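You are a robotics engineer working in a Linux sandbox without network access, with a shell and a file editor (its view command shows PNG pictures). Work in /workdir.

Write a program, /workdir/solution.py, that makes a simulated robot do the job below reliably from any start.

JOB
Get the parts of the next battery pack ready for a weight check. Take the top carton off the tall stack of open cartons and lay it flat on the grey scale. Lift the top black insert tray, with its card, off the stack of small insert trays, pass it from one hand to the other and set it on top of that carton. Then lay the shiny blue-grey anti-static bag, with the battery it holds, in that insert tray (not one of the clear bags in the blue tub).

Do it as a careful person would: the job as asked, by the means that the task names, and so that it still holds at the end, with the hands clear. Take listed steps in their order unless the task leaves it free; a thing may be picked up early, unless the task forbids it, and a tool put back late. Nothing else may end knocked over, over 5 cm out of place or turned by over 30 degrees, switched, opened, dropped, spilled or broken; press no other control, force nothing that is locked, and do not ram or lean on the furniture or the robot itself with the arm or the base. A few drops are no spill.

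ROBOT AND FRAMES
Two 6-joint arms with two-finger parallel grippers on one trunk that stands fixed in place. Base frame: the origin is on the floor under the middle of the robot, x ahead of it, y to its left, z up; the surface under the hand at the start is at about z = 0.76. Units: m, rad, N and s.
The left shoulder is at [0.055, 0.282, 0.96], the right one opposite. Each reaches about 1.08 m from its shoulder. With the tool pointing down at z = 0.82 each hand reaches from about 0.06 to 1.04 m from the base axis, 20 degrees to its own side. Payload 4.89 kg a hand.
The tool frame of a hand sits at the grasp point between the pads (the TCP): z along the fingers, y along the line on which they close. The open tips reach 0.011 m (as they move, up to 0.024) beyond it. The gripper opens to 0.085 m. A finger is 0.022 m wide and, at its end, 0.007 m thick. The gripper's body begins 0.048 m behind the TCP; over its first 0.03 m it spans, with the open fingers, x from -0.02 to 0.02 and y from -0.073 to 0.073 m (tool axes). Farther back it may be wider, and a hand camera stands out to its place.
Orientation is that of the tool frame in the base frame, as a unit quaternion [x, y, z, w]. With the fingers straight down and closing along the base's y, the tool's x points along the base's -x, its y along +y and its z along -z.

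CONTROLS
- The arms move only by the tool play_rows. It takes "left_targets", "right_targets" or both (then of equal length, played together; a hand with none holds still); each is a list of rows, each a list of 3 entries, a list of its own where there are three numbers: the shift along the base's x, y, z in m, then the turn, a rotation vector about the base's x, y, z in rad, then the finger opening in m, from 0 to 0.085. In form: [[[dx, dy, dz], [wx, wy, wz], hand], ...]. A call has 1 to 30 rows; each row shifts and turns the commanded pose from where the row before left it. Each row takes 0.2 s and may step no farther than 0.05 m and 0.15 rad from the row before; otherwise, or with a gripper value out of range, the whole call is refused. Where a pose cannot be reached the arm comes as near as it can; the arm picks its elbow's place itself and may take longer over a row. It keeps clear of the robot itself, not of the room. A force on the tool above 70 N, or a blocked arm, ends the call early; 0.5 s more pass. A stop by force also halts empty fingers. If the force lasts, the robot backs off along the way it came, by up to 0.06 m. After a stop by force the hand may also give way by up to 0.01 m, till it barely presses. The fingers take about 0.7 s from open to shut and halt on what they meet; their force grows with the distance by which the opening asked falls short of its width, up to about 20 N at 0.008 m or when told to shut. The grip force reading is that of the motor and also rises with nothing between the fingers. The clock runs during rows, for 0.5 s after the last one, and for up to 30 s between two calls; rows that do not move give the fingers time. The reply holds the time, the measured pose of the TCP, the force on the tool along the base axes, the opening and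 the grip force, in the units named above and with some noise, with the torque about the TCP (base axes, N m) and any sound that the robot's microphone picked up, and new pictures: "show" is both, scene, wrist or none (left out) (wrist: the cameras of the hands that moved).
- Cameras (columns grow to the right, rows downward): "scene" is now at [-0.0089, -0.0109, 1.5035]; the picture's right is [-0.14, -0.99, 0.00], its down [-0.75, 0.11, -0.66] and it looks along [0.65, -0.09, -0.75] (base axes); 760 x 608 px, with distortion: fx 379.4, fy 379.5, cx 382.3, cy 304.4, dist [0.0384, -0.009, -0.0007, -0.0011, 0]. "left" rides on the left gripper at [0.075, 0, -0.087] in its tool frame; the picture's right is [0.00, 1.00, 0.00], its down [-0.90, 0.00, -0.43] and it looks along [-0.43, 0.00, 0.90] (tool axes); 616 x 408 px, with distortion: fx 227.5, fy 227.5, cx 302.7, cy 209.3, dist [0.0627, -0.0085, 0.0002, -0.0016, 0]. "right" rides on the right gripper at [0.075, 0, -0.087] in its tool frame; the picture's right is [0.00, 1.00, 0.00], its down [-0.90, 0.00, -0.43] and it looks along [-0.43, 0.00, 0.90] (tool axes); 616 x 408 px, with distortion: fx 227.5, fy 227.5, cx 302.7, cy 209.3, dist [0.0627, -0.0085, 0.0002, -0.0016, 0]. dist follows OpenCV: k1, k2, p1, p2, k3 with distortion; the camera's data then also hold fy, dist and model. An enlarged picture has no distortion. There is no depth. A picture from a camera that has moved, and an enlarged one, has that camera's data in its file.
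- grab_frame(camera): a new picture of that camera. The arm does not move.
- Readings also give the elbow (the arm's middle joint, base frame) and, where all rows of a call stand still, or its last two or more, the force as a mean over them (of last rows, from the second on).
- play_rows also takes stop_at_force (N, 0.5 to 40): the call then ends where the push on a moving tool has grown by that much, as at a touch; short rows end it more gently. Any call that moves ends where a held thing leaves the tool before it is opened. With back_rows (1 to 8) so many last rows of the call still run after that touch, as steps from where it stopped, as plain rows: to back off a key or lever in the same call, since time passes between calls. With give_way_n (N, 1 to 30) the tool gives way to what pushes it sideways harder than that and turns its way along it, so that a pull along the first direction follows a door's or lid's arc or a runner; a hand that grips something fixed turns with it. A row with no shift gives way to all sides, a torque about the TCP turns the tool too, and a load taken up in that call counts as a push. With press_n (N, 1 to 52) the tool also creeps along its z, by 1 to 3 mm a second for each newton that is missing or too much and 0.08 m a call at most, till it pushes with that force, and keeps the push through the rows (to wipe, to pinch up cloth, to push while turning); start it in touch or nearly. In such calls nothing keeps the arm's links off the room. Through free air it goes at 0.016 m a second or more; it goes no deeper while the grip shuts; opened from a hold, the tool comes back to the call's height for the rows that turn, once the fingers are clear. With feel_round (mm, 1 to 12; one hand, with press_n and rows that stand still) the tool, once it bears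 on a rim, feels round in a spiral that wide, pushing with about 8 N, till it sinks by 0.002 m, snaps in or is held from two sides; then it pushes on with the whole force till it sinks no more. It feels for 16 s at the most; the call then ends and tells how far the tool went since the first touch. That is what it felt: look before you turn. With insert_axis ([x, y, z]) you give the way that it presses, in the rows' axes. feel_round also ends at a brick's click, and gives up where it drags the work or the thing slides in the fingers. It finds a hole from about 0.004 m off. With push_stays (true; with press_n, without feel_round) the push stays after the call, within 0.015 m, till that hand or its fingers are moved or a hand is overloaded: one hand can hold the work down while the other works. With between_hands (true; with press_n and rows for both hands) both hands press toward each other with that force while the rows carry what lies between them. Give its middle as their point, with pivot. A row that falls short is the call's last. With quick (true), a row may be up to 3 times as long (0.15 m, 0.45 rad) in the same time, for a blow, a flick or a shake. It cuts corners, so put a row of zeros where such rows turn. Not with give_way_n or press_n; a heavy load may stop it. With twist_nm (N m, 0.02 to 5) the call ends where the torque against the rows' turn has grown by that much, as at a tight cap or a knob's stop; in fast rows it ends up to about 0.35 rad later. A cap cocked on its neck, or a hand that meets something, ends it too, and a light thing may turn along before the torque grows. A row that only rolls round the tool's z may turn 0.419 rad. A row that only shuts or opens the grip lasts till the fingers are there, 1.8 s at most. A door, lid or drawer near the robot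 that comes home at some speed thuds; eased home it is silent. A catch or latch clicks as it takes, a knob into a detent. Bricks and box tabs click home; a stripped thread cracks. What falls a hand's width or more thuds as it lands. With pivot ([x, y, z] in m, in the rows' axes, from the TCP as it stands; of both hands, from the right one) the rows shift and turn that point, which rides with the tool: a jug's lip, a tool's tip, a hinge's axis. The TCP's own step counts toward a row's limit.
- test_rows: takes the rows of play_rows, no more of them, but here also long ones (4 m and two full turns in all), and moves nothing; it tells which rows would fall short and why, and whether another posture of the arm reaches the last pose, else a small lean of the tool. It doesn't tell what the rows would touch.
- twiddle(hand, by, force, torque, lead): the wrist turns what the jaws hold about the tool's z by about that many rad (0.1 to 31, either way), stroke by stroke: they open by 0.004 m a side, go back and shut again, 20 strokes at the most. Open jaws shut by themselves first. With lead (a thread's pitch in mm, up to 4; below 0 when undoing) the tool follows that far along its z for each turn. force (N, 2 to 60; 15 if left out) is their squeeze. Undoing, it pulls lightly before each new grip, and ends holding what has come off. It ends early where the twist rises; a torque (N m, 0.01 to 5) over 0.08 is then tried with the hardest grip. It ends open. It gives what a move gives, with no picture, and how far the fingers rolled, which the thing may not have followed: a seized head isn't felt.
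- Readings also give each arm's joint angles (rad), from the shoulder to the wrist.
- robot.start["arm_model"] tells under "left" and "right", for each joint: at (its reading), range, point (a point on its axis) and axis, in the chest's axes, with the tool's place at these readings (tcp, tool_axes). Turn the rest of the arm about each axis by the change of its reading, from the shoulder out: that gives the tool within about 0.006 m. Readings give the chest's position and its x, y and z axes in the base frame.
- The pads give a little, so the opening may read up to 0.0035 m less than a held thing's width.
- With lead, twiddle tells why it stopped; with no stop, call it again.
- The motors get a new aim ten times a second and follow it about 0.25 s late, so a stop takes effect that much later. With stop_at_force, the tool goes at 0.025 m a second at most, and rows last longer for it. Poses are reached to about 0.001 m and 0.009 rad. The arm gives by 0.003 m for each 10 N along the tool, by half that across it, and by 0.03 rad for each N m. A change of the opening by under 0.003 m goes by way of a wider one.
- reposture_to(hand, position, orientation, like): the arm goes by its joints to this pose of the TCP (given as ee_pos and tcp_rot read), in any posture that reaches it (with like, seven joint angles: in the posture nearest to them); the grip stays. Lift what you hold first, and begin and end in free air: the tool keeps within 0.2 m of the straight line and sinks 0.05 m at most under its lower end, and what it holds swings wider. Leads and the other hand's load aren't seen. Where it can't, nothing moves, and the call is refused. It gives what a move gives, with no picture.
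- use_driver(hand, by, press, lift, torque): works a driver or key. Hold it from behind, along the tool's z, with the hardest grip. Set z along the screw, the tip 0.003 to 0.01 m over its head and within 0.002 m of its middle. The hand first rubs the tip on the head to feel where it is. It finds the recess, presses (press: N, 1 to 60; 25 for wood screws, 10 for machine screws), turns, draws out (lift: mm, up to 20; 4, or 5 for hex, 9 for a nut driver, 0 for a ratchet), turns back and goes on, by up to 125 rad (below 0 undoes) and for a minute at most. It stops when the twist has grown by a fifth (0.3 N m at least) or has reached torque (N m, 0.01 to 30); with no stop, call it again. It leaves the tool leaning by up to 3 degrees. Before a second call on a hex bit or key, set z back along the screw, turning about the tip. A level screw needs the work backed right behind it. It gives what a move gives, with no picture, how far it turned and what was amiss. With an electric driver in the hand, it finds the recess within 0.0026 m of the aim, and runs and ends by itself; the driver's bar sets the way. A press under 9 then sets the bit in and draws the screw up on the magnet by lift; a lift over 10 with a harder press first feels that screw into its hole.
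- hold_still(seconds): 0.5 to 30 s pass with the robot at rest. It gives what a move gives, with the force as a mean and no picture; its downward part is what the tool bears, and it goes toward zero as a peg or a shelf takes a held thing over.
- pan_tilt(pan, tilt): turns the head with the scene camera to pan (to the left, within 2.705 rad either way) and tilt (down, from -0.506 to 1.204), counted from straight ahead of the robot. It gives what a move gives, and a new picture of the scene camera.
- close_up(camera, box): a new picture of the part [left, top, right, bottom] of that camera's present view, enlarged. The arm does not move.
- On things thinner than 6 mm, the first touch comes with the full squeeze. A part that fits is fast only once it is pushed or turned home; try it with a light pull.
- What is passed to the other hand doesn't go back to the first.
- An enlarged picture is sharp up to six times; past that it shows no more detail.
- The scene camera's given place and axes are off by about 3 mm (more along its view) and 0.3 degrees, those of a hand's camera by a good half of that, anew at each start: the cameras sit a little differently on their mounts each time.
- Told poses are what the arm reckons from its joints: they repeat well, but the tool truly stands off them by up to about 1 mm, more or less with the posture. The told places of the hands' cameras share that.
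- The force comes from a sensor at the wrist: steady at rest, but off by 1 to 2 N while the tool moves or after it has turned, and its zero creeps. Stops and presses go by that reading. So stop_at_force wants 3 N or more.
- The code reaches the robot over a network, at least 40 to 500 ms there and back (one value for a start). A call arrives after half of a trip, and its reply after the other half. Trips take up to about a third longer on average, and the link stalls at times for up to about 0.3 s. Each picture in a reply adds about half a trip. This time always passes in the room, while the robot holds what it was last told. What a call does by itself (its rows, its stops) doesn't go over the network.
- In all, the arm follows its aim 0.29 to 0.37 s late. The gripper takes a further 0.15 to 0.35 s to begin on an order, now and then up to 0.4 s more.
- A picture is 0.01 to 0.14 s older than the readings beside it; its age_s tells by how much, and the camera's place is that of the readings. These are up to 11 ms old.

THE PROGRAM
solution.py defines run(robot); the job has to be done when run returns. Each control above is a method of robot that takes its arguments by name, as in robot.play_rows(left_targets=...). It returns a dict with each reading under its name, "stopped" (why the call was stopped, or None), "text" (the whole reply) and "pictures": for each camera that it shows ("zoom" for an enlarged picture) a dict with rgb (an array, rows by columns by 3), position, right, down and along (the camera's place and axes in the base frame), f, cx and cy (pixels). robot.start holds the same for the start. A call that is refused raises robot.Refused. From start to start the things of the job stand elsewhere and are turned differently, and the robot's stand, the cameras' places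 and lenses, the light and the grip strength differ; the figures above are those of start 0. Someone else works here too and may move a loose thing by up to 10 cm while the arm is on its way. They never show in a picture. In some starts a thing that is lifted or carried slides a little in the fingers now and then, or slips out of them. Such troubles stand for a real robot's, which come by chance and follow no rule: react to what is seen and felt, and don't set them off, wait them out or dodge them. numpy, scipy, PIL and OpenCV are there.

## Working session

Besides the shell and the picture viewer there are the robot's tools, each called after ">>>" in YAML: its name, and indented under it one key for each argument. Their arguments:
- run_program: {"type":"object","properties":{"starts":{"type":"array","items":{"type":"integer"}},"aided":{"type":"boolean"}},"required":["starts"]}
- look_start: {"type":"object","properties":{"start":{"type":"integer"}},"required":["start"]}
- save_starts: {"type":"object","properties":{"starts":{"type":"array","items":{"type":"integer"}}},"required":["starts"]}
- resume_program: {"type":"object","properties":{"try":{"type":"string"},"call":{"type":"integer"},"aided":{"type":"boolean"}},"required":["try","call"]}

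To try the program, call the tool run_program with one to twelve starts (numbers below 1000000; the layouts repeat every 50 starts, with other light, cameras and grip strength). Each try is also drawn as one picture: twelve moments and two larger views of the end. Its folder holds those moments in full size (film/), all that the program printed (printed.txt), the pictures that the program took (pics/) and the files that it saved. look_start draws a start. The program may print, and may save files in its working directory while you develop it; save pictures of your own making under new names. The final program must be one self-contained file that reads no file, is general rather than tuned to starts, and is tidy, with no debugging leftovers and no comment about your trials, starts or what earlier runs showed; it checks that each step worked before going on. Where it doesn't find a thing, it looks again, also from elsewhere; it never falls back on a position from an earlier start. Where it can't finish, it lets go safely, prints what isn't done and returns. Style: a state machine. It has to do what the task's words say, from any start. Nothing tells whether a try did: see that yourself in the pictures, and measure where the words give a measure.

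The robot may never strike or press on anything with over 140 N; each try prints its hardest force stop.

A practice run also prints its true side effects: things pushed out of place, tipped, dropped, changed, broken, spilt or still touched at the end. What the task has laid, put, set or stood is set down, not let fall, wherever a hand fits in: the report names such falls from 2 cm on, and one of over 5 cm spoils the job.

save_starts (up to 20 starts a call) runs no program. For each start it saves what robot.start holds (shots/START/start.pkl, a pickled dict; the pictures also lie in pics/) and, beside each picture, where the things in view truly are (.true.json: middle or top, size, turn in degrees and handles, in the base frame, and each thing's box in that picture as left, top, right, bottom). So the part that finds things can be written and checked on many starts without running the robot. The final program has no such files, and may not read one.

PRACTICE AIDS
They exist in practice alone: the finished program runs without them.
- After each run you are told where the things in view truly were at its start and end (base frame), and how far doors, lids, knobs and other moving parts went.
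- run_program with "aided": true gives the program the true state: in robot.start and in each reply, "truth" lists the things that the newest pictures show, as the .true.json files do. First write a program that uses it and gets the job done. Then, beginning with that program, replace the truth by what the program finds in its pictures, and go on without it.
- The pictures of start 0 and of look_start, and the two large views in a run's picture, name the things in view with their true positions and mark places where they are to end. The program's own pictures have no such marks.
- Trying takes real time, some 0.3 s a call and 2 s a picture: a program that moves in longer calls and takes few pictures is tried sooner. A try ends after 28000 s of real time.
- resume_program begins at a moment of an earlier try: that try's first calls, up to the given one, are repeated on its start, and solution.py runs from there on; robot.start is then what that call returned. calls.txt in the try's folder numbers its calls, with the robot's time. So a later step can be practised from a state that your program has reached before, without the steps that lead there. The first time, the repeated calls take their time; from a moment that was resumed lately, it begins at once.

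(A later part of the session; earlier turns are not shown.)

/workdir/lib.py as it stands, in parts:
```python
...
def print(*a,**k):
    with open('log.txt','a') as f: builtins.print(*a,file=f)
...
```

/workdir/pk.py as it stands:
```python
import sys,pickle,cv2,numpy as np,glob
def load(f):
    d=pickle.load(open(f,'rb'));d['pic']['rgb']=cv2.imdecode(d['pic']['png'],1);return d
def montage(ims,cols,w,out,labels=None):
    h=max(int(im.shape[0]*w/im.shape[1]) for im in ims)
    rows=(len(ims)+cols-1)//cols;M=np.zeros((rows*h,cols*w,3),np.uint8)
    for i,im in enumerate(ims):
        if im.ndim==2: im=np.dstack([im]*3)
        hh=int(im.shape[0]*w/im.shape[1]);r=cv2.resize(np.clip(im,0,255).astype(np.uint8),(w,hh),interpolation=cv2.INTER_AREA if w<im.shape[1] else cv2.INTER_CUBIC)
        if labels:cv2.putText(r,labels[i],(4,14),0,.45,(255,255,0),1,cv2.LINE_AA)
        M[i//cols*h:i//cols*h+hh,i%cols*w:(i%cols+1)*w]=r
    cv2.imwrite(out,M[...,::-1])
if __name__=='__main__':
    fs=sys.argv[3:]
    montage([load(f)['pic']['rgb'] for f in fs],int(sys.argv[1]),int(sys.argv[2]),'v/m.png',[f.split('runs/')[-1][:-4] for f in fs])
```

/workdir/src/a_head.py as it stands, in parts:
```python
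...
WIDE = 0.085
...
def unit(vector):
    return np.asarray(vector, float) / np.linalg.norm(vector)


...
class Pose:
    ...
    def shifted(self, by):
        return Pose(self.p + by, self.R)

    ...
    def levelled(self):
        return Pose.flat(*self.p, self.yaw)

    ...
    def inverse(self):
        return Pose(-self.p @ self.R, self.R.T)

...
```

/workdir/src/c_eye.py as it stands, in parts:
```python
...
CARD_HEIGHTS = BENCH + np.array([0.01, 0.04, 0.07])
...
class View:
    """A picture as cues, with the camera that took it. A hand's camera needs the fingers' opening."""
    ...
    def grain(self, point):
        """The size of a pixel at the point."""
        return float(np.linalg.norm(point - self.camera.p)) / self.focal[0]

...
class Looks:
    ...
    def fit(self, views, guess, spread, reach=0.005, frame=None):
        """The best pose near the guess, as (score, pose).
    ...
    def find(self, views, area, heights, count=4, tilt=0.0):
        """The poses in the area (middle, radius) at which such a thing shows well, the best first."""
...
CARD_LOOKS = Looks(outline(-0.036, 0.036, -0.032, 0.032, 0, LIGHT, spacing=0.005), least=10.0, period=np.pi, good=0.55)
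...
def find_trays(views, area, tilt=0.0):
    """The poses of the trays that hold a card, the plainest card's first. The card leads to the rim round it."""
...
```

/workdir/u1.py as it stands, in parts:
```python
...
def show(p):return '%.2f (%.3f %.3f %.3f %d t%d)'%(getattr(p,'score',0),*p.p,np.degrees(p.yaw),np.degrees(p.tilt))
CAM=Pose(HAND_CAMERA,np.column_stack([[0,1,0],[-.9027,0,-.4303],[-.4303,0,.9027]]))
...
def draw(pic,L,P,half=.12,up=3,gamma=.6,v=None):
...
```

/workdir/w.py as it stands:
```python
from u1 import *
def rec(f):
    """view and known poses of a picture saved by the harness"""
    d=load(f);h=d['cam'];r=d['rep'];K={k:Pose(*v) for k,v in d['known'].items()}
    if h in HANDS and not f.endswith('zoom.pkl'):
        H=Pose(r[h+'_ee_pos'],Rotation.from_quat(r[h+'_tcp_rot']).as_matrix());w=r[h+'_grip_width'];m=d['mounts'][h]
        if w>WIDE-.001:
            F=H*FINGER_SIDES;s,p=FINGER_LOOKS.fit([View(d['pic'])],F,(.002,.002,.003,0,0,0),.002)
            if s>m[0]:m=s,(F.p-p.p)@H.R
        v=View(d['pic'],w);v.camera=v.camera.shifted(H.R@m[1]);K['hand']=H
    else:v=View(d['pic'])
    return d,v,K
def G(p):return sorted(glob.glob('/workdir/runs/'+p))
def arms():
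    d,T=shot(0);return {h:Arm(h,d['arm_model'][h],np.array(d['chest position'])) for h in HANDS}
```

>>> run_program:
  starts: [30,31,32,33,34,35,36,37,38,39]

```text
start 30: the program ran to its end; ended at 224 s after 172 calls; force stops 0; side effects: none; picture: runs/048_start30/film.png
truly, at the start (base frame, m): battery carton middle [0.76, 0.252, 0.954], turned -90.0 degrees; check scale middle [0.408, -0.151, 0.769], turned 20.0 degrees; insert tray middle [0.877, -0.157, 0.807], turned -94.0 degrees; front filled anti-static bag middle [0.716, -0.019, 0.764]; insert top [0.877, -0.155, 0.803], turned -94.0 degrees; battery carton middle [0.79, 0.275, 0.934], turned -88.0 degrees; battery carton middle [0.785, 0.259, 0.913], turned -90.0 degrees; battery carton middle [0.788, 0.271, 0.893], turned -97.0 degrees; battery carton middle [0.792, 0.275, 0.872], turned -101.0 degrees; battery carton middle [0.787, 0.28, 0.852], turned -105.0 degrees; tuck tongue middle [0.884, 0.252, 0.95], turned to 75.4 degrees (shut -20.0, open 90.0); battery carton middle [0.814, 0.287, 0.831], turned -106.0 degrees; tuck tongue middle [0.914, 0.279, 0.928], turned to 78.8 degrees (shut -20.0, open 90.0); battery carton middle [0.811, 0.289, 0.811], turned -105.0 degrees; battery carton middle [0.8, 0.284, 0.791], turned -104.0 degrees; check scale tare button middle [0.478, -0.191, 0.779], slid to -0.0 (shut 0.0, open 0.002)
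truly, at the end (base frame, m): battery carton middle [0.412, -0.148, 0.788], turned -58.0 degrees; check scale middle [0.408, -0.151, 0.769], turned 21.0 degrees; insert tray middle [0.413, -0.147, 0.805], turned -148.0 degrees; front filled anti-static bag middle [0.409, -0.147, 0.808]; insert top [0.415, -0.146, 0.801], turned -148.0 degrees
truly, parts that move: tuck tongue turns from -20 (shut) to 90 (open) degrees: 75.4 at the start, 75.4 to 75.4 on the way, 75.4 at the end; tuck tongue turns from -20 (shut) to 90 (open) degrees: 78.8 at the start, 78.8 to 78.8 on the way, 78.8 at the end; check scale tare button slides from 0 (shut) to 2 (open) mm: -0 at the start, -0 to -0 on the way, -0 at the end; dust flap turns from 0 (shut) to 150 (open) degrees: 89.3 at the start, 89.3 to 89.3 on the way, 89.3 at the end; carton lid turns from 0 (shut) to 175 (open) degrees: 81.9 at the start, 81.9 to 81.9 on the way, 81.9 at the end; tuck tongue turns from -20 (shut) to 90 (open) degrees: 75.4 at the start, 75.4 to 75.4 on the way, 75.4 at the end; dust flap turns from 0 (shut) to 150 (open) degrees: 77 at the start, 77 to 77 on the way, 77 at the end; carton lid turns from 0 (shut) to 175 (open) degrees: 80.4 at the start, 80.4 to 80.4 on the way, 80.4 at the end
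The job is done.

start 31: the program ran to its end; ended at 217 s after 135 calls; force stops 0; side effects: none; picture: runs/048_start31/film.png
truly, at the start (base frame, m): battery carton middle [0.76, 0.252, 0.954], turned -90.0 degrees; check scale middle [0.316, 0.04, 0.769], turned 162.0 degrees; insert tray middle [0.877, -0.157, 0.807], turned -94.0 degrees; front filled anti-static bag middle [0.716, -0.019, 0.764]; insert top [0.877, -0.155, 0.803], turned -94.0 degrees; battery carton middle [0.79, 0.275, 0.934], turned -88.0 degrees; battery carton middle [0.785, 0.259, 0.913], turned -90.0 degrees; battery carton middle [0.788, 0.27, 0.893], turned -97.0 degrees; battery carton middle [0.792, 0.274, 0.872], turned -101.0 degrees; battery carton middle [0.787, 0.28, 0.852], turned -105.0 degrees; adhesive strip middle [0.741, -0.192, 0.762], its own corners [[0.714, -0.176, 0.762], [0.712, -0.206, 0.762], [0.768, -0.208, 0.762], [0.769, -0.178, 0.762]], 100% lying open; tuck tongue middle [0.884, 0.252, 0.95], turned to 75.4 degrees (shut -20.0, open 90.0); insert tray middle [0.753, -0.165, 0.767], turned -98.0 degrees; warranty card middle [0.756, -0.158, 0.763], its own corners [[0.783, -0.118, 0.763], [0.72, -0.126, 0.763], [0.73, -0.198, 0.763], [0.793, -0.189, 0.763]], 100% lying open; battery carton middle [0.814, 0.287, 0.831], turned -106.0 degrees
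truly, at the end (base frame, m): battery carton middle [0.76, 0.252, 0.954], turned -90.0 degrees; check scale middle [0.316, 0.04, 0.769], turned 162.0 degrees; insert tray middle [0.877, -0.157, 0.807], turned -94.0 degrees; front filled anti-static bag middle [0.716, -0.019, 0.764]; insert top [0.877, -0.155, 0.803], turned -94.0 degrees
truly, parts that move: tuck tongue turns from -20 (shut) to 90 (open) degrees: 75.4 at the start, 75.4 to 75.4 on the way, 75.4 at the end; dust flap turns from 0 (shut) to 150 (open) degrees: 89.3 at the start, 89.3 to 89.3 on the way, 89.3 at the end; carton lid turns from 0 (shut) to 175 (open) degrees: 81.9 at the start, 81.9 to 81.9 on the way, 81.9 at the end; dust flap turns from 0 (shut) to 150 (open) degrees: 77 at the start, 77 to 77 on the way, 77 at the end; carton lid turns from 0 (shut) to 175 (open) degrees: 80.4 at the start, 80.4 to 80.4 on the way, 80.4 at the end; carton lid turns from 0 (shut) to 175 (open) degrees: 81.9 at the start, 81.9 to 81.9 on the way, 81.9 at the end; dust flap turns from 0 (shut) to 150 (open) degrees: 89.3 at the start, 89.3 to 89.3 on the way, 89.3 at the end; check scale tare button slides from 0 (shut) to 2 (open) mm: -0 at the start, -0 to -0 on the way, -0 at the end
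Setback in take_carton: the left hand has no way to lay the carton on the scale
Setback in take_carton: the left hand has no way to lay the carton on the scale
Setback in take_carton: the left hand has no way to lay the carton on the scale
Setback in take_carton: the left hand has no way to lay the carton on the scale
Setback in take_carton: the left hand has no way to lay the carton on the scale
Setback in take_carton: the left hand has no way to lay the carton on the scale
Setback in take_carton: the left hand has no way to lay the carton on the scale
Not done: lay the top carton on the scale; pass the top insert tray to the other hand and set it on the carton; lay the anti-static bag in the insert tray.

start 32: the program ran to its end; ended at 272 s after 138 calls; force stops 0; side effects: none; picture: runs/048_start32/film.png
truly, at the start (base frame, m): battery carton middle [0.81, 0.252, 0.954], turned -90.0 degrees; check scale middle [0.523, -0.298, 0.769], turned -109.0 degrees; insert tray middle [0.927, -0.157, 0.807], turned -94.0 degrees; front filled anti-static bag middle [0.766, -0.019, 0.764]; insert top [0.927, -0.155, 0.803], turned -94.0 degrees; battery carton middle [0.84, 0.275, 0.934], turned -88.0 degrees; battery carton middle [0.835, 0.259, 0.913], turned -90.0 degrees; battery carton middle [0.838, 0.27, 0.893], turned -97.0 degrees; check scale tare button middle [0.447, -0.327, 0.779], slid to -0.0 (shut 0.0, open 0.002); battery carton middle [0.842, 0.274, 0.872], turned -101.0 degrees; battery carton middle [0.837, 0.28, 0.852], turned -105.0 degrees; adhesive strip middle [0.791, -0.192, 0.762], its own corners [[0.764, -0.176, 0.762], [0.762, -0.206, 0.762], [0.818, -0.208, 0.762], [0.819, -0.178, 0.762]], 100% lying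 open; tuck tongue middle [0.934, 0.252, 0.95], turned to 75.4 degrees (shut -20.0, open 90.0); phone battery middle [0.812, -0.439, 0.821], turned 142.0 degrees; phone battery middle [0.84, -0.42, 0.825], turned -134.0 degrees; insert tray middle [0.803, -0.165, 0.767], turned -98.0 degrees
truly, at the end (base frame, m): battery carton middle [0.524, -0.302, 0.788], turned -150.0 degrees; check scale middle [0.523, -0.298, 0.769], turned -109.0 degrees; insert tray middle [0.524, -0.305, 0.805], turned -60.0 degrees; front filled anti-static bag middle [0.52, -0.298, 0.807]; insert top [0.523, -0.303, 0.801], turned -60.0 degrees
truly, parts that move: check scale tare button slides from 0 (shut) to 2 (open) mm: -0 at the start, -0 to -0 on the way, -0 at the end; tuck tongue turns from -20 (shut) to 90 (open) degrees: 75.4 at the start, 75.4 to 75.4 on the way, 75.4 at the end; dust flap turns from 0 (shut) to 150 (open) degrees: 89.3 at the start, 89.3 to 89.3 on the way, 89.3 at the end; carton lid turns from 0 (shut) to 175 (open) degrees: 81.9 at the start, 81.9 to 81.9 on the way, 81.9 at the end; dust flap turns from 0 (shut) to 150 (open) degrees: 77 at the start, 77 to 77 on the way, 77 at the end; carton lid turns from 0 (shut) to 175 (open) degrees: 80.4 at the start, 80.4 to 80.4 on the way, 80.4 at the end; carton lid turns from 0 (shut) to 175 (open) degrees: 81.9 at the start, 81.9 to 82.1 on the way, 82.1 at the end; dust flap turns from 0 (shut) to 150 (open) degrees: 89.3 at the start, 77.3 to 89.3 on the way, 77.3 at the end
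The job is done.

start 33: the program ran to its end; ended at 231 s after 120 calls; force stops 0; side effects: none; picture: runs/048_start33/film.png
truly, at the start (base frame, m): battery carton middle [0.81, 0.302, 0.954], turned -90.0 degrees; check scale middle [0.577, -0.149, 0.769], turned 112.0 degrees; insert tray middle [0.927, -0.107, 0.807], turned -94.0 degrees; front filled anti-static bag middle [0.766, 0.031, 0.764]; insert top [0.927, -0.105, 0.803], turned -94.0 degrees; check scale tare button middle [0.616, -0.078, 0.779], slid to -0.0 (shut 0.0, open 0.002)
truly, at the end (base frame, m): battery carton middle [0.576, -0.151, 0.788], turned -106.0 degrees; check scale middle [0.577, -0.149, 0.769], turned 112.0 degrees; insert tray middle [0.578, -0.152, 0.805], turned -16.0 degrees; front filled anti-static bag middle [0.574, -0.148, 0.807]; insert top [0.577, -0.152, 0.801], turned -16.0 degrees
truly, parts that move: check scale tare button slides from 0 (shut) to 2 (open) mm: -0 at the start, -0 to -0 on the way, -0 at the end; dust flap turns from 0 (shut) to 150 (open) degrees: 89.3 at the start, 89.3 to 89.3 on the way, 89.3 at the end; carton lid turns from 0 (shut) to 175 (open) degrees: 81.9 at the start, 81.9 to 82.1 on the way, 82.1 at the end; dust flap turns from 0 (shut) to 150 (open) degrees: 77.2 at the start, 77.2 to 77.2 on the way, 77.2 at the end; tuck tongue turns from -20 (shut) to 90 (open) degrees: 75.4 at the start, 75.4 to 75.4 on the way, 75.4 at the end; dust flap turns from 0 (shut) to 150 (open) degrees: 77 at the start, 77 to 77 on the way, 77 at the end; dust flap turns from 0 (shut) to 150 (open) degrees: 89.3 at the start, 77.3 to 89.3 on the way, 77.3 at the end; dust flap turns from 0 (shut) to 150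 (open) degrees: 89.3 at the start, 89.3 to 89.3 on the way, 89.3 at the end
The job is done.

start 34: the program ran to its end; ended at 237 s after 124 calls; force stops 0; side effects: none; picture: runs/048_start34/film.png
truly, at the start (base frame, m): battery carton middle [0.76, 0.252, 0.954], turned -90.0 degrees; check scale middle [0.495, -0.351, 0.769], turned -65.0 degrees; insert tray middle [0.877, -0.157, 0.807], turned -94.0 degrees; front filled anti-static bag middle [0.716, -0.019, 0.764]; insert top [0.877, -0.155, 0.803], turned -94.0 degrees; battery carton middle [0.79, 0.275, 0.934], turned -88.0 degrees; battery carton middle [0.785, 0.259, 0.913], turned -90.0 degrees; battery carton middle [0.788, 0.27, 0.893], turned -97.0 degrees; battery carton middle [0.792, 0.274, 0.872], turned -101.0 degrees; battery carton middle [0.787, 0.28, 0.852], turned -105.0 degrees; tuck tongue middle [0.884, 0.252, 0.95], turned to 75.4 degrees (shut -20.0, open 90.0); battery carton middle [0.814, 0.287, 0.831], turned -106.0 degrees; tuck tongue middle [0.914, 0.279, 0.928], turned to 78.8 degrees (shut -20.0, open 90.0); dust flap middle [0.89, 0.205, 0.894], turned to 90.6 degrees (shut 0.0, open 150.0); battery carton middle [0.811, 0.289, 0.811], turned -105.0 degrees; dust flap middle [0.889, 0.203, 0.873], turned to 79.5 degrees (shut 0.0, open 150.0)
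truly, at the end (base frame, m): battery carton middle [0.501, -0.355, 0.788], turned -102.0 degrees; check scale middle [0.495, -0.351, 0.769], turned -65.0 degrees; insert tray middle [0.505, -0.356, 0.805], turned -13.0 degrees; front filled anti-static bag middle [0.497, -0.351, 0.808]; insert top [0.503, -0.355, 0.801], turned -13.0 degrees
truly, parts that move: tuck tongue turns from -20 (shut) to 90 (open) degrees: 75.4 at the start, 75.4 to 75.4 on the way, 75.4 at the end; tuck tongue turns from -20 (shut) to 90 (open) degrees: 78.8 at the start, 78.8 to 78.8 on the way, 78.8 at the end; dust flap turns from 0 (shut) to 150 (open) degrees: 90.6 at the start, 90.6 to 90.6 on the way, 90.6 at the end; dust flap turns from 0 (shut) to 150 (open) degrees: 79.5 at the start, 79.5 to 79.5 on the way, 79.5 at the end; check scale tare button slides from 0 (shut) to 2 (open) mm: -0 at the start, -0 to -0 on the way, -0 at the end; dust flap turns from 0 (shut) to 150 (open) degrees: 89.3 at the start, 89.3 to 89.3 on the way, 89.3 at the end; carton lid turns from 0 (shut) to 175 (open) degrees: 81.9 at the start, 81.9 to 81.9 on the way, 81.9 at the end; tuck tongue turns from -20 (shut) to 90 (open) degrees: 75.4 at the start, 75.4 to 75.4 on the way, 75.4 at the end
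The job is done.

start 35: the program ran to its end; ended at 282 s after 152 calls; force stops 0; side effects: none; picture: runs/048_start35/film.png
truly, at the start (base frame, m): battery carton middle [0.76, 0.302, 0.954], turned -90.0 degrees; check scale middle [0.566, -0.284, 0.769], turned 91.0 degrees; insert tray middle [0.877, -0.107, 0.807], turned -94.0 degrees; front filled anti-static bag middle [0.716, 0.031, 0.764]; insert top [0.877, -0.105, 0.803], turned -94.0 degrees; battery carton middle [0.79, 0.325, 0.934], turned -88.0 degrees; battery carton middle [0.785, 0.309, 0.913], turned -90.0 degrees; battery carton middle [0.788, 0.321, 0.893], turned -97.0 degrees; battery carton middle [0.792, 0.325, 0.872], turned -101.0 degrees; battery carton middle [0.787, 0.33, 0.852], turned -105.0 degrees; tuck tongue middle [0.884, 0.302, 0.95], turned to 75.4 degrees (shut -20.0, open 90.0); battery carton middle [0.814, 0.337, 0.831], turned -106.0 degrees; tuck tongue middle [0.914, 0.329, 0.928], turned to 78.8 degrees (shut -20.0, open 90.0); battery carton middle [0.811, 0.339, 0.811], turned -105.0 degrees; dust flap middle [0.89, 0.255, 0.894], turned to 90.6 degrees (shut 0.0, open 150.0); battery carton middle [0.8, 0.334, 0.791], turned -104.0 degrees
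truly, at the end (base frame, m): battery carton middle [0.568, -0.289, 0.788], turned -126.0 degrees; check scale middle [0.566, -0.284, 0.769], turned 91.0 degrees; insert tray middle [0.569, -0.294, 0.805], turned -37.0 degrees; front filled anti-static bag middle [0.565, -0.287, 0.807]; insert top [0.568, -0.292, 0.801], turned -37.0 degrees
truly, parts that move: tuck tongue turns from -20 (shut) to 90 (open) degrees: 75.4 at the start, 75.4 to 75.4 on the way, 75.4 at the end; tuck tongue turns from -20 (shut) to 90 (open) degrees: 78.8 at the start, 78.8 to 78.8 on the way, 78.8 at the end; dust flap turns from 0 (shut) to 150 (open) degrees: 90.6 at the start, 77.3 to 90.6 on the way, 89.3 at the end; check scale tare button slides from 0 (shut) to 2 (open) mm: -0 at the start, -0 to -0 on the way, -0 at the end; dust flap turns from 0 (shut) to 150 (open) degrees: 89.3 at the start, 89.3 to 89.3 on the way, 89.3 at the end; carton lid turns from 0 (shut) to 175 (open) degrees: 81.9 at the start, 81.9 to 82.1 on the way, 82.1 at the end; dust flap turns from 0 (shut) to 150 (open) degrees: 77.2 at the start, 77.2 to 77.2 on the way, 77.2 at the end; tuck tongue turns from -20 (shut) to 90 (open) degrees: 75.4 at the start, 75.4 to 75.4 on the way, 75.4 at the end
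Setback in take_tray: the tray has slipped out of the fingers
Setback in pass_tray: the left hand got no proper hold of the tray
The job is done.

start 36: the program ran to its end; ended at 219 s after 124 calls; force stops 0; side effects: none; picture: runs/048_start36/film.png
truly, at the start (base frame, m): battery carton middle [0.76, 0.302, 0.954], turned -90.0 degrees; check scale middle [0.486, -0.101, 0.769], turned -133.0 degrees; insert tray middle [0.877, -0.107, 0.807], turned -94.0 degrees; front filled anti-static bag middle [0.716, 0.031, 0.764]; insert top [0.877, -0.105, 0.803], turned -94.0 degrees; battery carton middle [0.79, 0.325, 0.934], turned -88.0 degrees; battery carton middle [0.785, 0.309, 0.913], turned -90.0 degrees; battery carton middle [0.788, 0.321, 0.893], turned -97.0 degrees; check scale tare button middle [0.405, -0.096, 0.779], slid to -0.0 (shut 0.0, open 0.002); battery carton middle [0.792, 0.325, 0.872], turned -101.0 degrees; battery carton middle [0.787, 0.33, 0.852], turned -105.0 degrees; tuck tongue middle [0.884, 0.302, 0.95], turned to 75.4 degrees (shut -20.0, open 90.0); battery carton middle [0.814, 0.337, 0.831], turned -106.0 degrees; tuck tongue middle [0.914, 0.329, 0.928], turned to 78.8 degrees (shut -20.0, open 90.0); battery carton middle [0.811, 0.339, 0.811], turned -105.0 degrees
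truly, at the end (base frame, m): battery carton middle [0.485, -0.085, 0.788], turned -146.0 degrees; check scale middle [0.486, -0.101, 0.769], turned -133.0 degrees; insert tray middle [0.487, -0.085, 0.805], turned -56.0 degrees; front filled anti-static bag middle [0.489, -0.076, 0.807]; insert top [0.485, -0.084, 0.801], turned -56.0 degrees
truly, parts that move: check scale tare button slides from 0 (shut) to 2 (open) mm: -0 at the start, -0 to -0 on the way, -0 at the end; tuck tongue turns from -20 (shut) to 90 (open) degrees: 75.4 at the start, 75.4 to 75.4 on the way, 75.4 at the end; tuck tongue turns from -20 (shut) to 90 (open) degrees: 78.8 at the start, 78.8 to 78.8 on the way, 78.8 at the end; dust flap turns from 0 (shut) to 150 (open) degrees: 89.3 at the start, 89.3 to 89.3 on the way, 89.3 at the end; carton lid turns from 0 (shut) to 175 (open) degrees: 81.9 at the start, 77.8 to 82 on the way, 77.9 at the end; dust flap turns from 0 (shut) to 150 (open) degrees: 77.2 at the start, 77.2 to 77.2 on the way, 77.2 at the end; tuck tongue turns from -20 (shut) to 90 (open) degrees: 75.4 at the start, 75.4 to 75.4 on the way, 75.4 at the end; dust flap turns from 0 (shut) to 150 (open) degrees: 77 at the start, 77 to 77 on the way, 77 at the end
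The job is done.

start 37: the program ran to its end; ended at 239 s after 128 calls; force stops 0; side effects: none; picture: runs/048_start37/film.png
truly, at the start (base frame, m): battery carton middle [0.81, 0.252, 0.954], turned -90.0 degrees; check scale middle [0.536, -0.338, 0.769], turned 112.0 degrees; insert tray middle [0.927, -0.157, 0.807], turned -94.0 degrees; front filled anti-static bag middle [0.766, -0.019, 0.764]; insert top [0.927, -0.155, 0.803], turned -94.0 degrees; battery carton middle [0.84, 0.275, 0.934], turned -88.0 degrees; battery carton middle [0.835, 0.259, 0.913], turned -90.0 degrees; battery carton middle [0.838, 0.27, 0.893], turned -97.0 degrees; check scale tare button middle [0.574, -0.266, 0.779], slid to -0.0 (shut 0.0, open 0.002); battery carton middle [0.842, 0.274, 0.872], turned -101.0 degrees; battery carton middle [0.837, 0.28, 0.852], turned -105.0 degrees
truly, at the end (base frame, m): battery carton middle [0.538, -0.339, 0.788], turned -106.0 degrees; check scale middle [0.536, -0.338, 0.769], turned 112.0 degrees; insert tray middle [0.54, -0.338, 0.805], turned -16.0 degrees; front filled anti-static bag middle [0.535, -0.336, 0.807]; insert top [0.538, -0.337, 0.801], turned -16.0 degrees
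truly, parts that move: check scale tare button slides from 0 (shut) to 2 (open) mm: -0 at the start, -0 to -0 on the way, -0 at the end; dust flap turns from 0 (shut) to 150 (open) degrees: 89.3 at the start, 89.3 to 89.3 on the way, 89.3 at the end; carton lid turns from 0 (shut) to 175 (open) degrees: 81.9 at the start, 81.9 to 81.9 on the way, 81.9 at the end; tuck tongue turns from -20 (shut) to 90 (open) degrees: 75.4 at the start, 75.4 to 75.4 on the way, 75.4 at the end; dust flap turns from 0 (shut) to 150 (open) degrees: 77 at the start, 77 to 77 on the way, 77 at the end; carton lid turns from 0 (shut) to 175 (open) degrees: 80.4 at the start, 80.4 to 80.4 on the way, 80.4 at the end; carton lid turns from 0 (shut) to 175 (open) degrees: 81.9 at the start, 81.9 to 82 on the way, 82 at the end; dust flap turns from 0 (shut) to 150 (open) degrees: 89.3 at the start, 77.3 to 89.3 on the way, 77.3 at the end
The job is done.

start 38: the program ran to its end; ended at 221 s after 118 calls; force stops 0; side effects: none; picture: runs/048_start38/film.png
truly, at the start (base frame, m): battery carton middle [0.76, 0.202, 0.954], turned -90.0 degrees; check scale middle [0.515, -0.179, 0.769], turned 22.0 degrees; insert tray middle [0.877, -0.207, 0.807], turned -94.0 degrees; front filled anti-static bag middle [0.716, -0.069, 0.764]; insert top [0.877, -0.205, 0.803], turned -94.0 degrees; battery carton middle [0.79, 0.225, 0.934], turned -88.0 degrees; battery carton middle [0.785, 0.209, 0.913], turned -90.0 degrees; battery carton middle [0.788, 0.22, 0.893], turned -97.0 degrees; check scale tare button middle [0.587, -0.217, 0.779], slid to -0.0 (shut 0.0, open 0.002); battery carton middle [0.792, 0.224, 0.872], turned -101.0 degrees; dust flap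 middle [0.869, 0.256, 0.955], turned to 89.3 degrees (shut 0.0, open 150.0); battery carton middle [0.787, 0.23, 0.852], turned -105.0 degrees; tuck tongue middle [0.884, 0.202, 0.95], turned to 75.4 degrees (shut -20.0, open 90.0); adhesive strip middle [0.741, -0.242, 0.762], its own corners [[0.713, -0.226, 0.762], [0.712, -0.256, 0.762], [0.768, -0.258, 0.762], [0.769, -0.228, 0.762]], 100% lying open; insert tray middle [0.753, -0.215, 0.767], turned -98.0 degrees; warranty card middle [0.756, -0.208, 0.763], its own corners [[0.783, -0.168, 0.763], [0.72, -0.176, 0.763], [0.73, -0.248, 0.763], [0.793, -0.239, 0.763]], 100% lying open
truly, at the end (base frame, m): battery carton middle [0.52, -0.178, 0.788], turned -50.0 degrees; check scale middle [0.515, -0.179, 0.769], turned 22.0 degrees; insert tray middle [0.519, -0.18, 0.805], turned -140.0 degrees; front filled anti-static bag middle [0.517, -0.182, 0.807]; insert top [0.521, -0.178, 0.801], turned -140.0 degrees
truly, parts that move: check scale tare button slides from 0 (shut) to 2 (open) mm: -0 at the start, -0 to -0 on the way, -0 at the end; dust flap turns from 0 (shut) to 150 (open) degrees: 89.3 at the start, 89.3 to 89.3 on the way, 89.3 at the end; tuck tongue turns from -20 (shut) to 90 (open) degrees: 75.4 at the start, 75.4 to 75.4 on the way, 75.4 at the end; dust flap turns from 0 (shut) to 150 (open) degrees: 89.3 at the start, 89.3 to 89.3 on the way, 89.3 at the end; carton lid turns from 0 (shut) to 175 (open) degrees: 81.9 at the start, 81.9 to 81.9 on the way, 81.9 at the end; dust flap turns from 0 (shut) to 150 (open) degrees: 77 at the start, 77 to 77 on the way, 77 at the end; carton lid turns from 0 (shut) to 175 (open) degrees: 80.4 at the start, 80.4 to 80.4 on the way, 80.4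 at the end; carton lid turns from 0 (shut) to 175 (open) degrees: 81.9 at the start, 81.9 to 82.8 on the way, 82.8 at the end
The job is done.

start 39: the program ran to its end; ended at 227 s after 119 calls; force stops 0; side effects: none; picture: runs/048_start39/film.png
truly, at the start (base frame, m): battery carton middle [0.76, 0.252, 0.954], turned -90.0 degrees; check scale middle [0.441, -0.332, 0.769], turned 118.0 degrees; insert tray middle [0.877, -0.157, 0.807], turned -94.0 degrees; front filled anti-static bag middle [0.716, -0.019, 0.764]; insert top [0.877, -0.155, 0.803], turned -94.0 degrees; check scale tare button middle [0.471, -0.257, 0.779], slid to -0.0 (shut 0.0, open 0.002); adhesive strip middle [0.741, -0.192, 0.762], its own corners [[0.714, -0.176, 0.762], [0.712, -0.206, 0.762], [0.768, -0.208, 0.762], [0.769, -0.178, 0.762]], 100% lying open; insert tray middle [0.753, -0.165, 0.767], turned -98.0 degrees; phone battery middle [0.762, -0.439, 0.821], turned 142.0 degrees; warranty card middle [0.756, -0.158, 0.763], its own corners [[0.783, -0.118, 0.763], [0.72, -0.126, 0.763], [0.73, -0.198, 0.763], [0.793, -0.189, 0.763]], 100% lying open; phone battery middle [0.763, -0.44, 0.816], turned 145.0 degrees; phone battery middle [0.79, -0.42, 0.825], turned -134.0 degrees; phone battery middle [0.763, -0.441, 0.812], turned 146.0 degrees; short battery middle [0.799, -0.404, 0.821], turned -126.0 degrees; phone battery middle [0.76, -0.443, 0.807], turned 150.0 degrees; short battery middle [0.795, -0.403, 0.807], turned -120.0 degrees
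truly, at the end (base frame, m): battery carton middle [0.442, -0.335, 0.788], turned -99.0 degrees; check scale middle [0.441, -0.332, 0.769], turned 118.0 degrees; insert tray middle [0.44, -0.337, 0.805], turned 171.0 degrees; front filled anti-static bag middle [0.437, -0.337, 0.807]; insert top [0.442, -0.337, 0.801], turned 171.0 degrees
truly, parts that move: check scale tare button slides from 0 (shut) to 2 (open) mm: -0 at the start, -0 to -0 on the way, -0 at the end; dust flap turns from 0 (shut) to 150 (open) degrees: 89.3 at the start, 89.3 to 89.3 on the way, 89.3 at the end; carton lid turns from 0 (shut) to 175 (open) degrees: 81.9 at the start, 81.9 to 81.9 on the way, 81.9 at the end; tuck tongue turns from -20 (shut) to 90 (open) degrees: 75.4 at the start, 75.4 to 75.4 on the way, 75.4 at the end; dust flap turns from 0 (shut) to 150 (open) degrees: 77 at the start, 77 to 77 on the way, 77 at the end; carton lid turns from 0 (shut) to 175 (open) degrees: 80.4 at the start, 80.4 to 80.4 on the way, 80.4 at the end; carton lid turns from 0 (shut) to 175 (open) degrees: 81.9 at the start, 81.9 to 82.1 on the way, 82.1 at the end; dust flap turns from 0 (shut) to 150 (open) degrees: 89.3 at the start, 89.3 to 89.3 on the way, 89.3 at the end
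The job is done.
```

View /workdir/runs/048_start31/film.png

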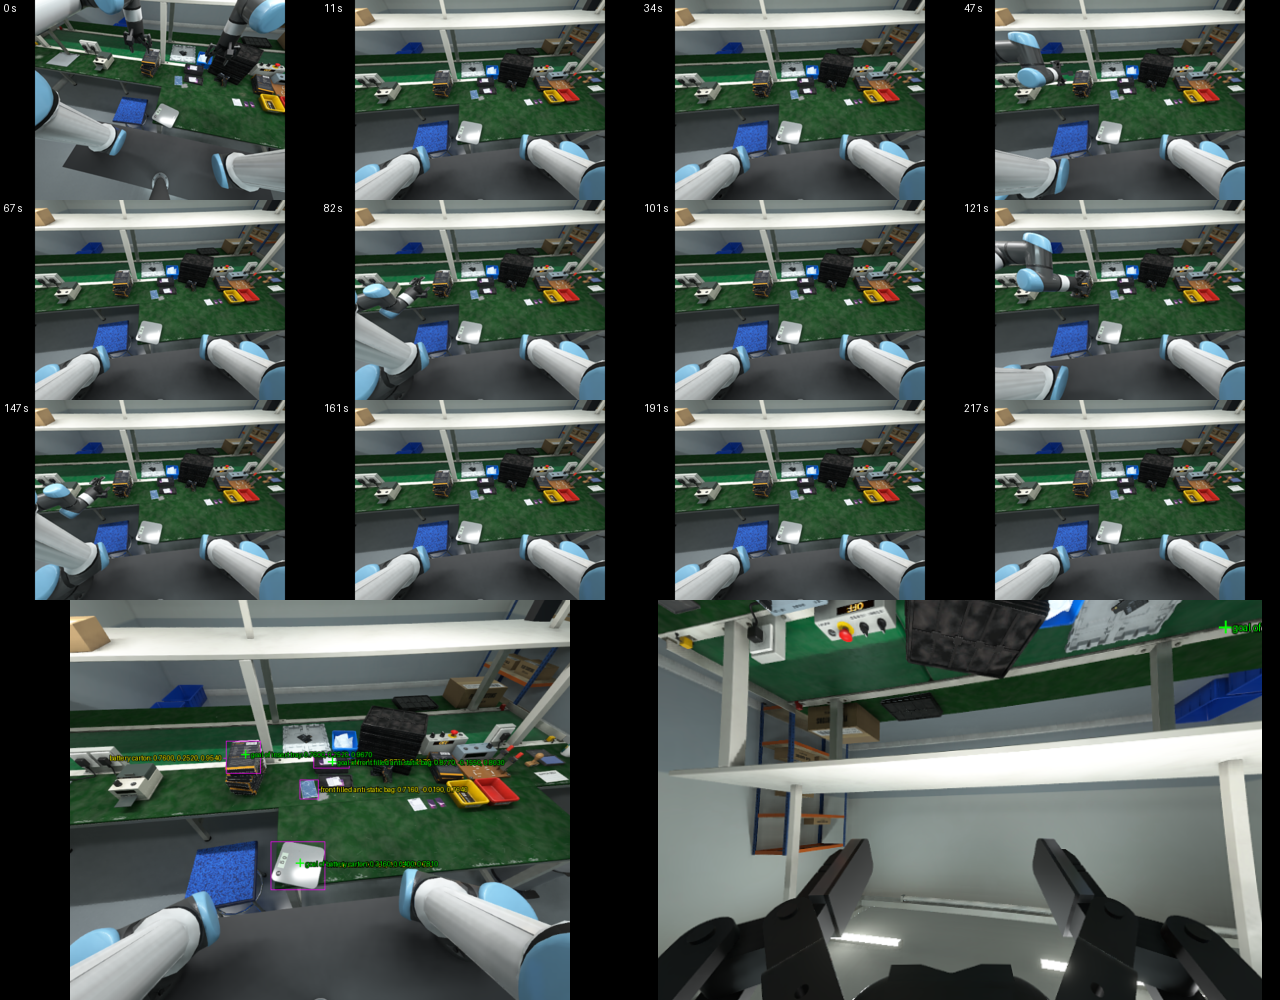

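```bash
cd /workdir && head -30 runs/048_start31/calls.txt | cut -c1-200; ls runs/048_start35/pics | tr '\n' ' '; sed -n 36,110p runs/048_start35/calls.txt | cut -c1-150
```

```text
1 2.9 s play_rows
2 5.9 s play_rows
3 7.2 s pan_tilt
4 9.3 s close_up
5 10.6 s pan_tilt
6 11.2 s close_up
7 15.4 s reposture_to
8 16.5 s hold_still
9 18.4 s play_rows
10 19.4 s hold_still
11 19.5 s grab_frame
12 22.0 s play_rows
13 23.0 s hold_still
14 23.1 s grab_frame
15 24.7 s hold_still
16 26.0 s play_rows
17 27.8 s play_rows
18 30.1 s play_rows
19 34.0 s reposture_to
20 35.1 s hold_still
21 36.1 s play_rows
22 37.2 s pan_tilt
23 39.4 s close_up
24 40.6 s pan_tilt
25 41.2 s close_up
26 45.6 s reposture_to
27 46.6 s hold_still
28 48.5 s play_rows
29 49.5 s hold_still
30 49.6 s grab_frame
000_left.json 000_left.png 000_right.json 000_right.png 000_scene.json 000_scene.png 004_scene.json 004_scene.png 005_zoom.json 005_zoom.png 006_scene.json 006_scene.png 007_zoom.json 007_zoom.png 013_left.json 013_left.png 017_left.json 017_left.png 031_left.json 031_left.png 032_scene.json 032_scene.png 033_zoom.json 033_zoom.png 043_left.json 043_left.png 049_scene.json 049_scene.png 053_right.json 053_right.png 064_right.json 064_right.png 071_right.json 071_right.png 082_right.json 082_right.png 083_scene.json 083_scene.png 084_zoom.json 084_zoom.png 089_right.json 089_right.png 094_left.json 094_left.png 096_right.json 096_right.png 107_scene.json 107_scene.png 108_zoom.json 108_zoom.png 112_right.json 112_right.png 117_left.json 117_left.png 119_right.json 119_right.png 131_scene.json 131_scene.png 132_zoom.json 132_zoom.png 134_left.json 134_left.png 139_left.json 139_left.png 147_left.json 147_left.png 150_scene.json 150_scene.png 153_right.json 153_right.png 156_right.json 156_right.png 174_right.json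 174_right.png 180_right.json 180_right.png 36 59.9 s play_rows
37 63.9 s reposture_to
38 65.0 s hold_still
39 66.1 s play_rows
40 67.2 s pan_tilt
41 72.2 s play_rows
42 73.3 s hold_still
43 73.4 s grab_frame
44 77.5 s play_rows
45 78.6 s hold_still
46 84.3 s play_rows
47 86.2 s play_rows
48 87.6 s play_rows
49 89.3 s play_rows
50 90.4 s hold_still
51 90.5 s grab_frame
52 91.6 s hold_still
53 93.3 s play_rows
54 95.2 s play_rows
55 97.9 s play_rows
56 99.0 s hold_still
57 99.1 s grab_frame
58 103.3 s play_rows
59 104.4 s hold_still
60 110.1 s play_rows
61 111.8 s play_rows
62 113.1 s play_rows
63 114.8 s play_rows
64 115.9 s hold_still
65 116.0 s grab_frame
66 117.3 s pan_tilt
67 117.5 s close_up
68 118.6 s play_rows
69 122.7 s play_rows
70 123.8 s hold_still
71 123.9 s grab_frame
72 125.0 s play_rows
73 130.0 s play_rows
74 131.1 s hold_still
75 131.2 s grab_frame
76 133.7 s hold_still
77 133.8 s grab_frame
78 135.4 s play_rows
79 136.5 s hold_still
80 142.0 s play_rows
81 143.7 s play_rows
82 144.8 s hold_still
83 146.5 s play_rows
84 148.4 s play_rows
85 153.6 s play_rows
86 154.7 s pan_tilt
87 154.9 s close_up
88 156.0 s play_rows
89 156.9 s play_rows
90 158.0 s hold_still
91 158.1 s grab_frame
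92 159.2 s play_rows
93 164.1 s play_rows
94 165.2 s hold_still
95 165.3 s grab_frame
96 168.6 s hold_still
97 168.7 s grab_frame
98 170.6 s play_rows
99 171.7 s hold_still
100 177.4 s play_rows
101 179.1 s play_rows
102 180.4 s play_rows
103 182.1 s play_rows
104 184.1 s play_rows
105 185.6 s play_rows
106 190.5 s play_rows
107 191.6 s pan_tilt
108 191.7 s close_up
109 193.0 s hold_still
110 193.1 s grab_frame
```

```bash
cd /workdir && cat runs/048_start35/pics/094_left.json; cat >> w.py <<'E'

def pic(f):
    """picture saved by the simulator"""
    p=json.load(open(f[:-4]+'.json'));p['rgb']=cv2.imread(f)[...,::-1];return p
def hv(f,w=WIDE):
    p=pic(f);v=View(p,w);H=v.camera*CAM.inverse()
    return p,v,H
E
cat > pm.py <<'E'
import sys,cv2
from pk import montage
fs=sys.argv[3:]
montage([cv2.imread(f)[...,::-1] for f in fs],int(sys.argv[1]),int(sys.argv[2]),'v/m.png',[f.split('runs/')[-1][:-4].replace('pics/','') for f in fs])
E
python3 pm.py 3 500 runs/048_start35/pics/{064,071,094,096,117,119}_*.png
cat > u14.py <<'E'
from w import *
for f in G('048_start35/pics/094_left.png')+G('048_start35/pics/117_left.png'):
    p,v,H=hv(f);area=(np.array([H.p[0],H.p[1]-.09,.8]),.09)
    print(show(H),[show(c) for c in CARD_LOOKS.find([v],area,CARD_HEIGHTS,6,.15)],[show(t) for t in find_trays([v],area,.15)])
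for f in G('048_start35/pics/*_right.png')[1:9]:
    p,v,H=hv(f);print(f[-13:],show(H))
E
python3 u14.py
```

```text
{"position": [0.5903, 0.111, 0.9673], "right": [0.9982, -0.0592, 0.0018], "down": [-0.0542, -0.8998, 0.4328], "along": [-0.024, -0.4322, -0.9015], "f": 227.5, "cx": 302.7, "cy": 209.3, "fy": 227.5, "dist": [0.0627, -0.0085, 0.0002, -0.0016, 0], "model": "radial", "age_s": 0.025}0.00 (0.586 0.036 0.881 86 t180) ['0.77 (0.599 -0.032 0.814 86 t7)', '0.56 (0.602 0.006 0.818 83 t12)'] ['0.40 (0.587 -0.047 0.823 83 t2)']
0.00 (0.586 0.035 0.882 86 t179) ['0.77 (0.596 -0.048 0.790 87 t1)'] ['0.53 (0.596 -0.049 0.799 -93 t1)']
053_right.png 0.00 (0.875 -0.096 0.954 -92 t168)
064_right.png 0.00 (0.827 -0.162 0.852 -94 t180)
071_right.png 0.00 (0.892 -0.100 0.937 -93 t168)
082_right.png 0.00 (0.823 -0.163 0.853 -94 t179)
089_right.png 0.00 (0.547 -0.113 0.812 -93 t178)
096_right.png 0.00 (0.547 -0.113 0.813 -93 t179)
112_right.png 0.00 (0.548 -0.109 0.813 -93 t179)
119_right.png 0.00 (0.548 -0.109 0.813 -93 t179)
```

View /workdir/v/m.png

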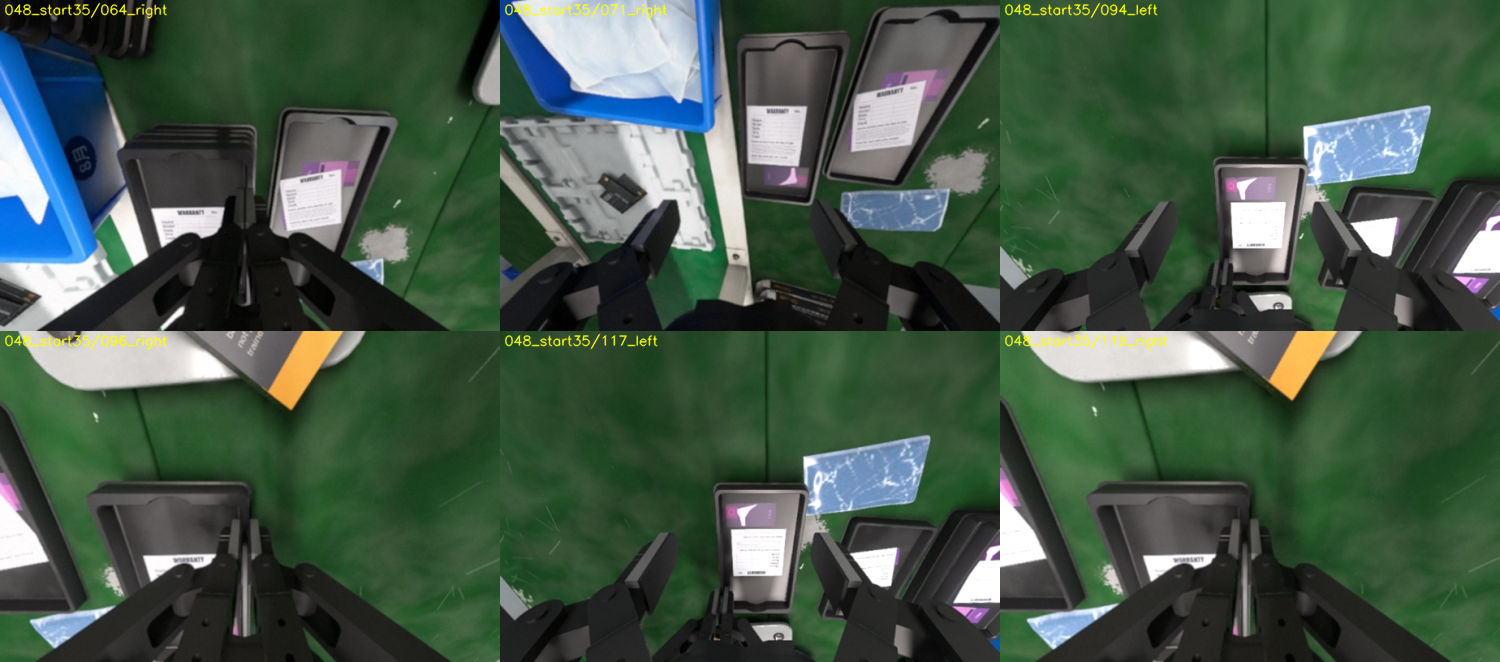

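```bash
cd /workdir && cat > u14.py <<'E'
from w import *
ims=[]
for f in G('048_start35/pics/094_left.png'):
    p,v,H=hv(f);area=(np.array([H.p[0],H.p[1]-.09,.8]),.09)
    c=CARD_LOOKS.find([v],area,CARD_HEIGHTS,6,.15)[0];ims.append(draw(p,CARD_LOOKS,c,.07,2,1.5))
    s,l=CARD_LOOKS.fit([v], c.levelled(), (0.002, 0.002, 0.012, 0, 0, 0.04), 0.003);print(show(c),show(l));ims.append(draw(p,CARD_LOOKS,l,.07,2,1.5))
    ray=unit(c.p-v.camera.p)
    for d in np.arange(0,.05,.005):
        print(show(CARD_LOOKS.fit([v],c.levelled().shifted(d*ray),(.002,.002,0,0,0,.04),.003)[1]),v.grain(c.p+d*ray))
montage(ims,2,660,'v/m.png')
E
python3 u14.py
```

```text
0.77 (0.599 -0.032 0.814 86 t7) 0.58 (0.598 -0.035 0.814 87 t0)
0.58 (0.598 -0.035 0.814 87 t0) 0.0009205219746976275
0.57 (0.599 -0.038 0.810 86 t0) 0.0009424999966756493
0.52 (0.599 -0.040 0.807 86 t0) 0.0009644780186536715
0.41 (0.600 -0.042 0.803 85 t0) 0.0009864560406316932
0.48 (0.602 -0.045 0.799 86 t0) 0.0010084340626097155
0.72 (0.595 -0.047 0.796 87 t0) 0.0010304120845877373
0.75 (0.595 -0.051 0.792 87 t0) 0.0010523901065657595
0.72 (0.595 -0.054 0.789 87 t0) 0.0010743681285437813
0.63 (0.596 -0.057 0.785 86 t0) 0.0010963461505218036
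0.46 (0.595 -0.062 0.781 86 t0) 0.0011183241724998252
```

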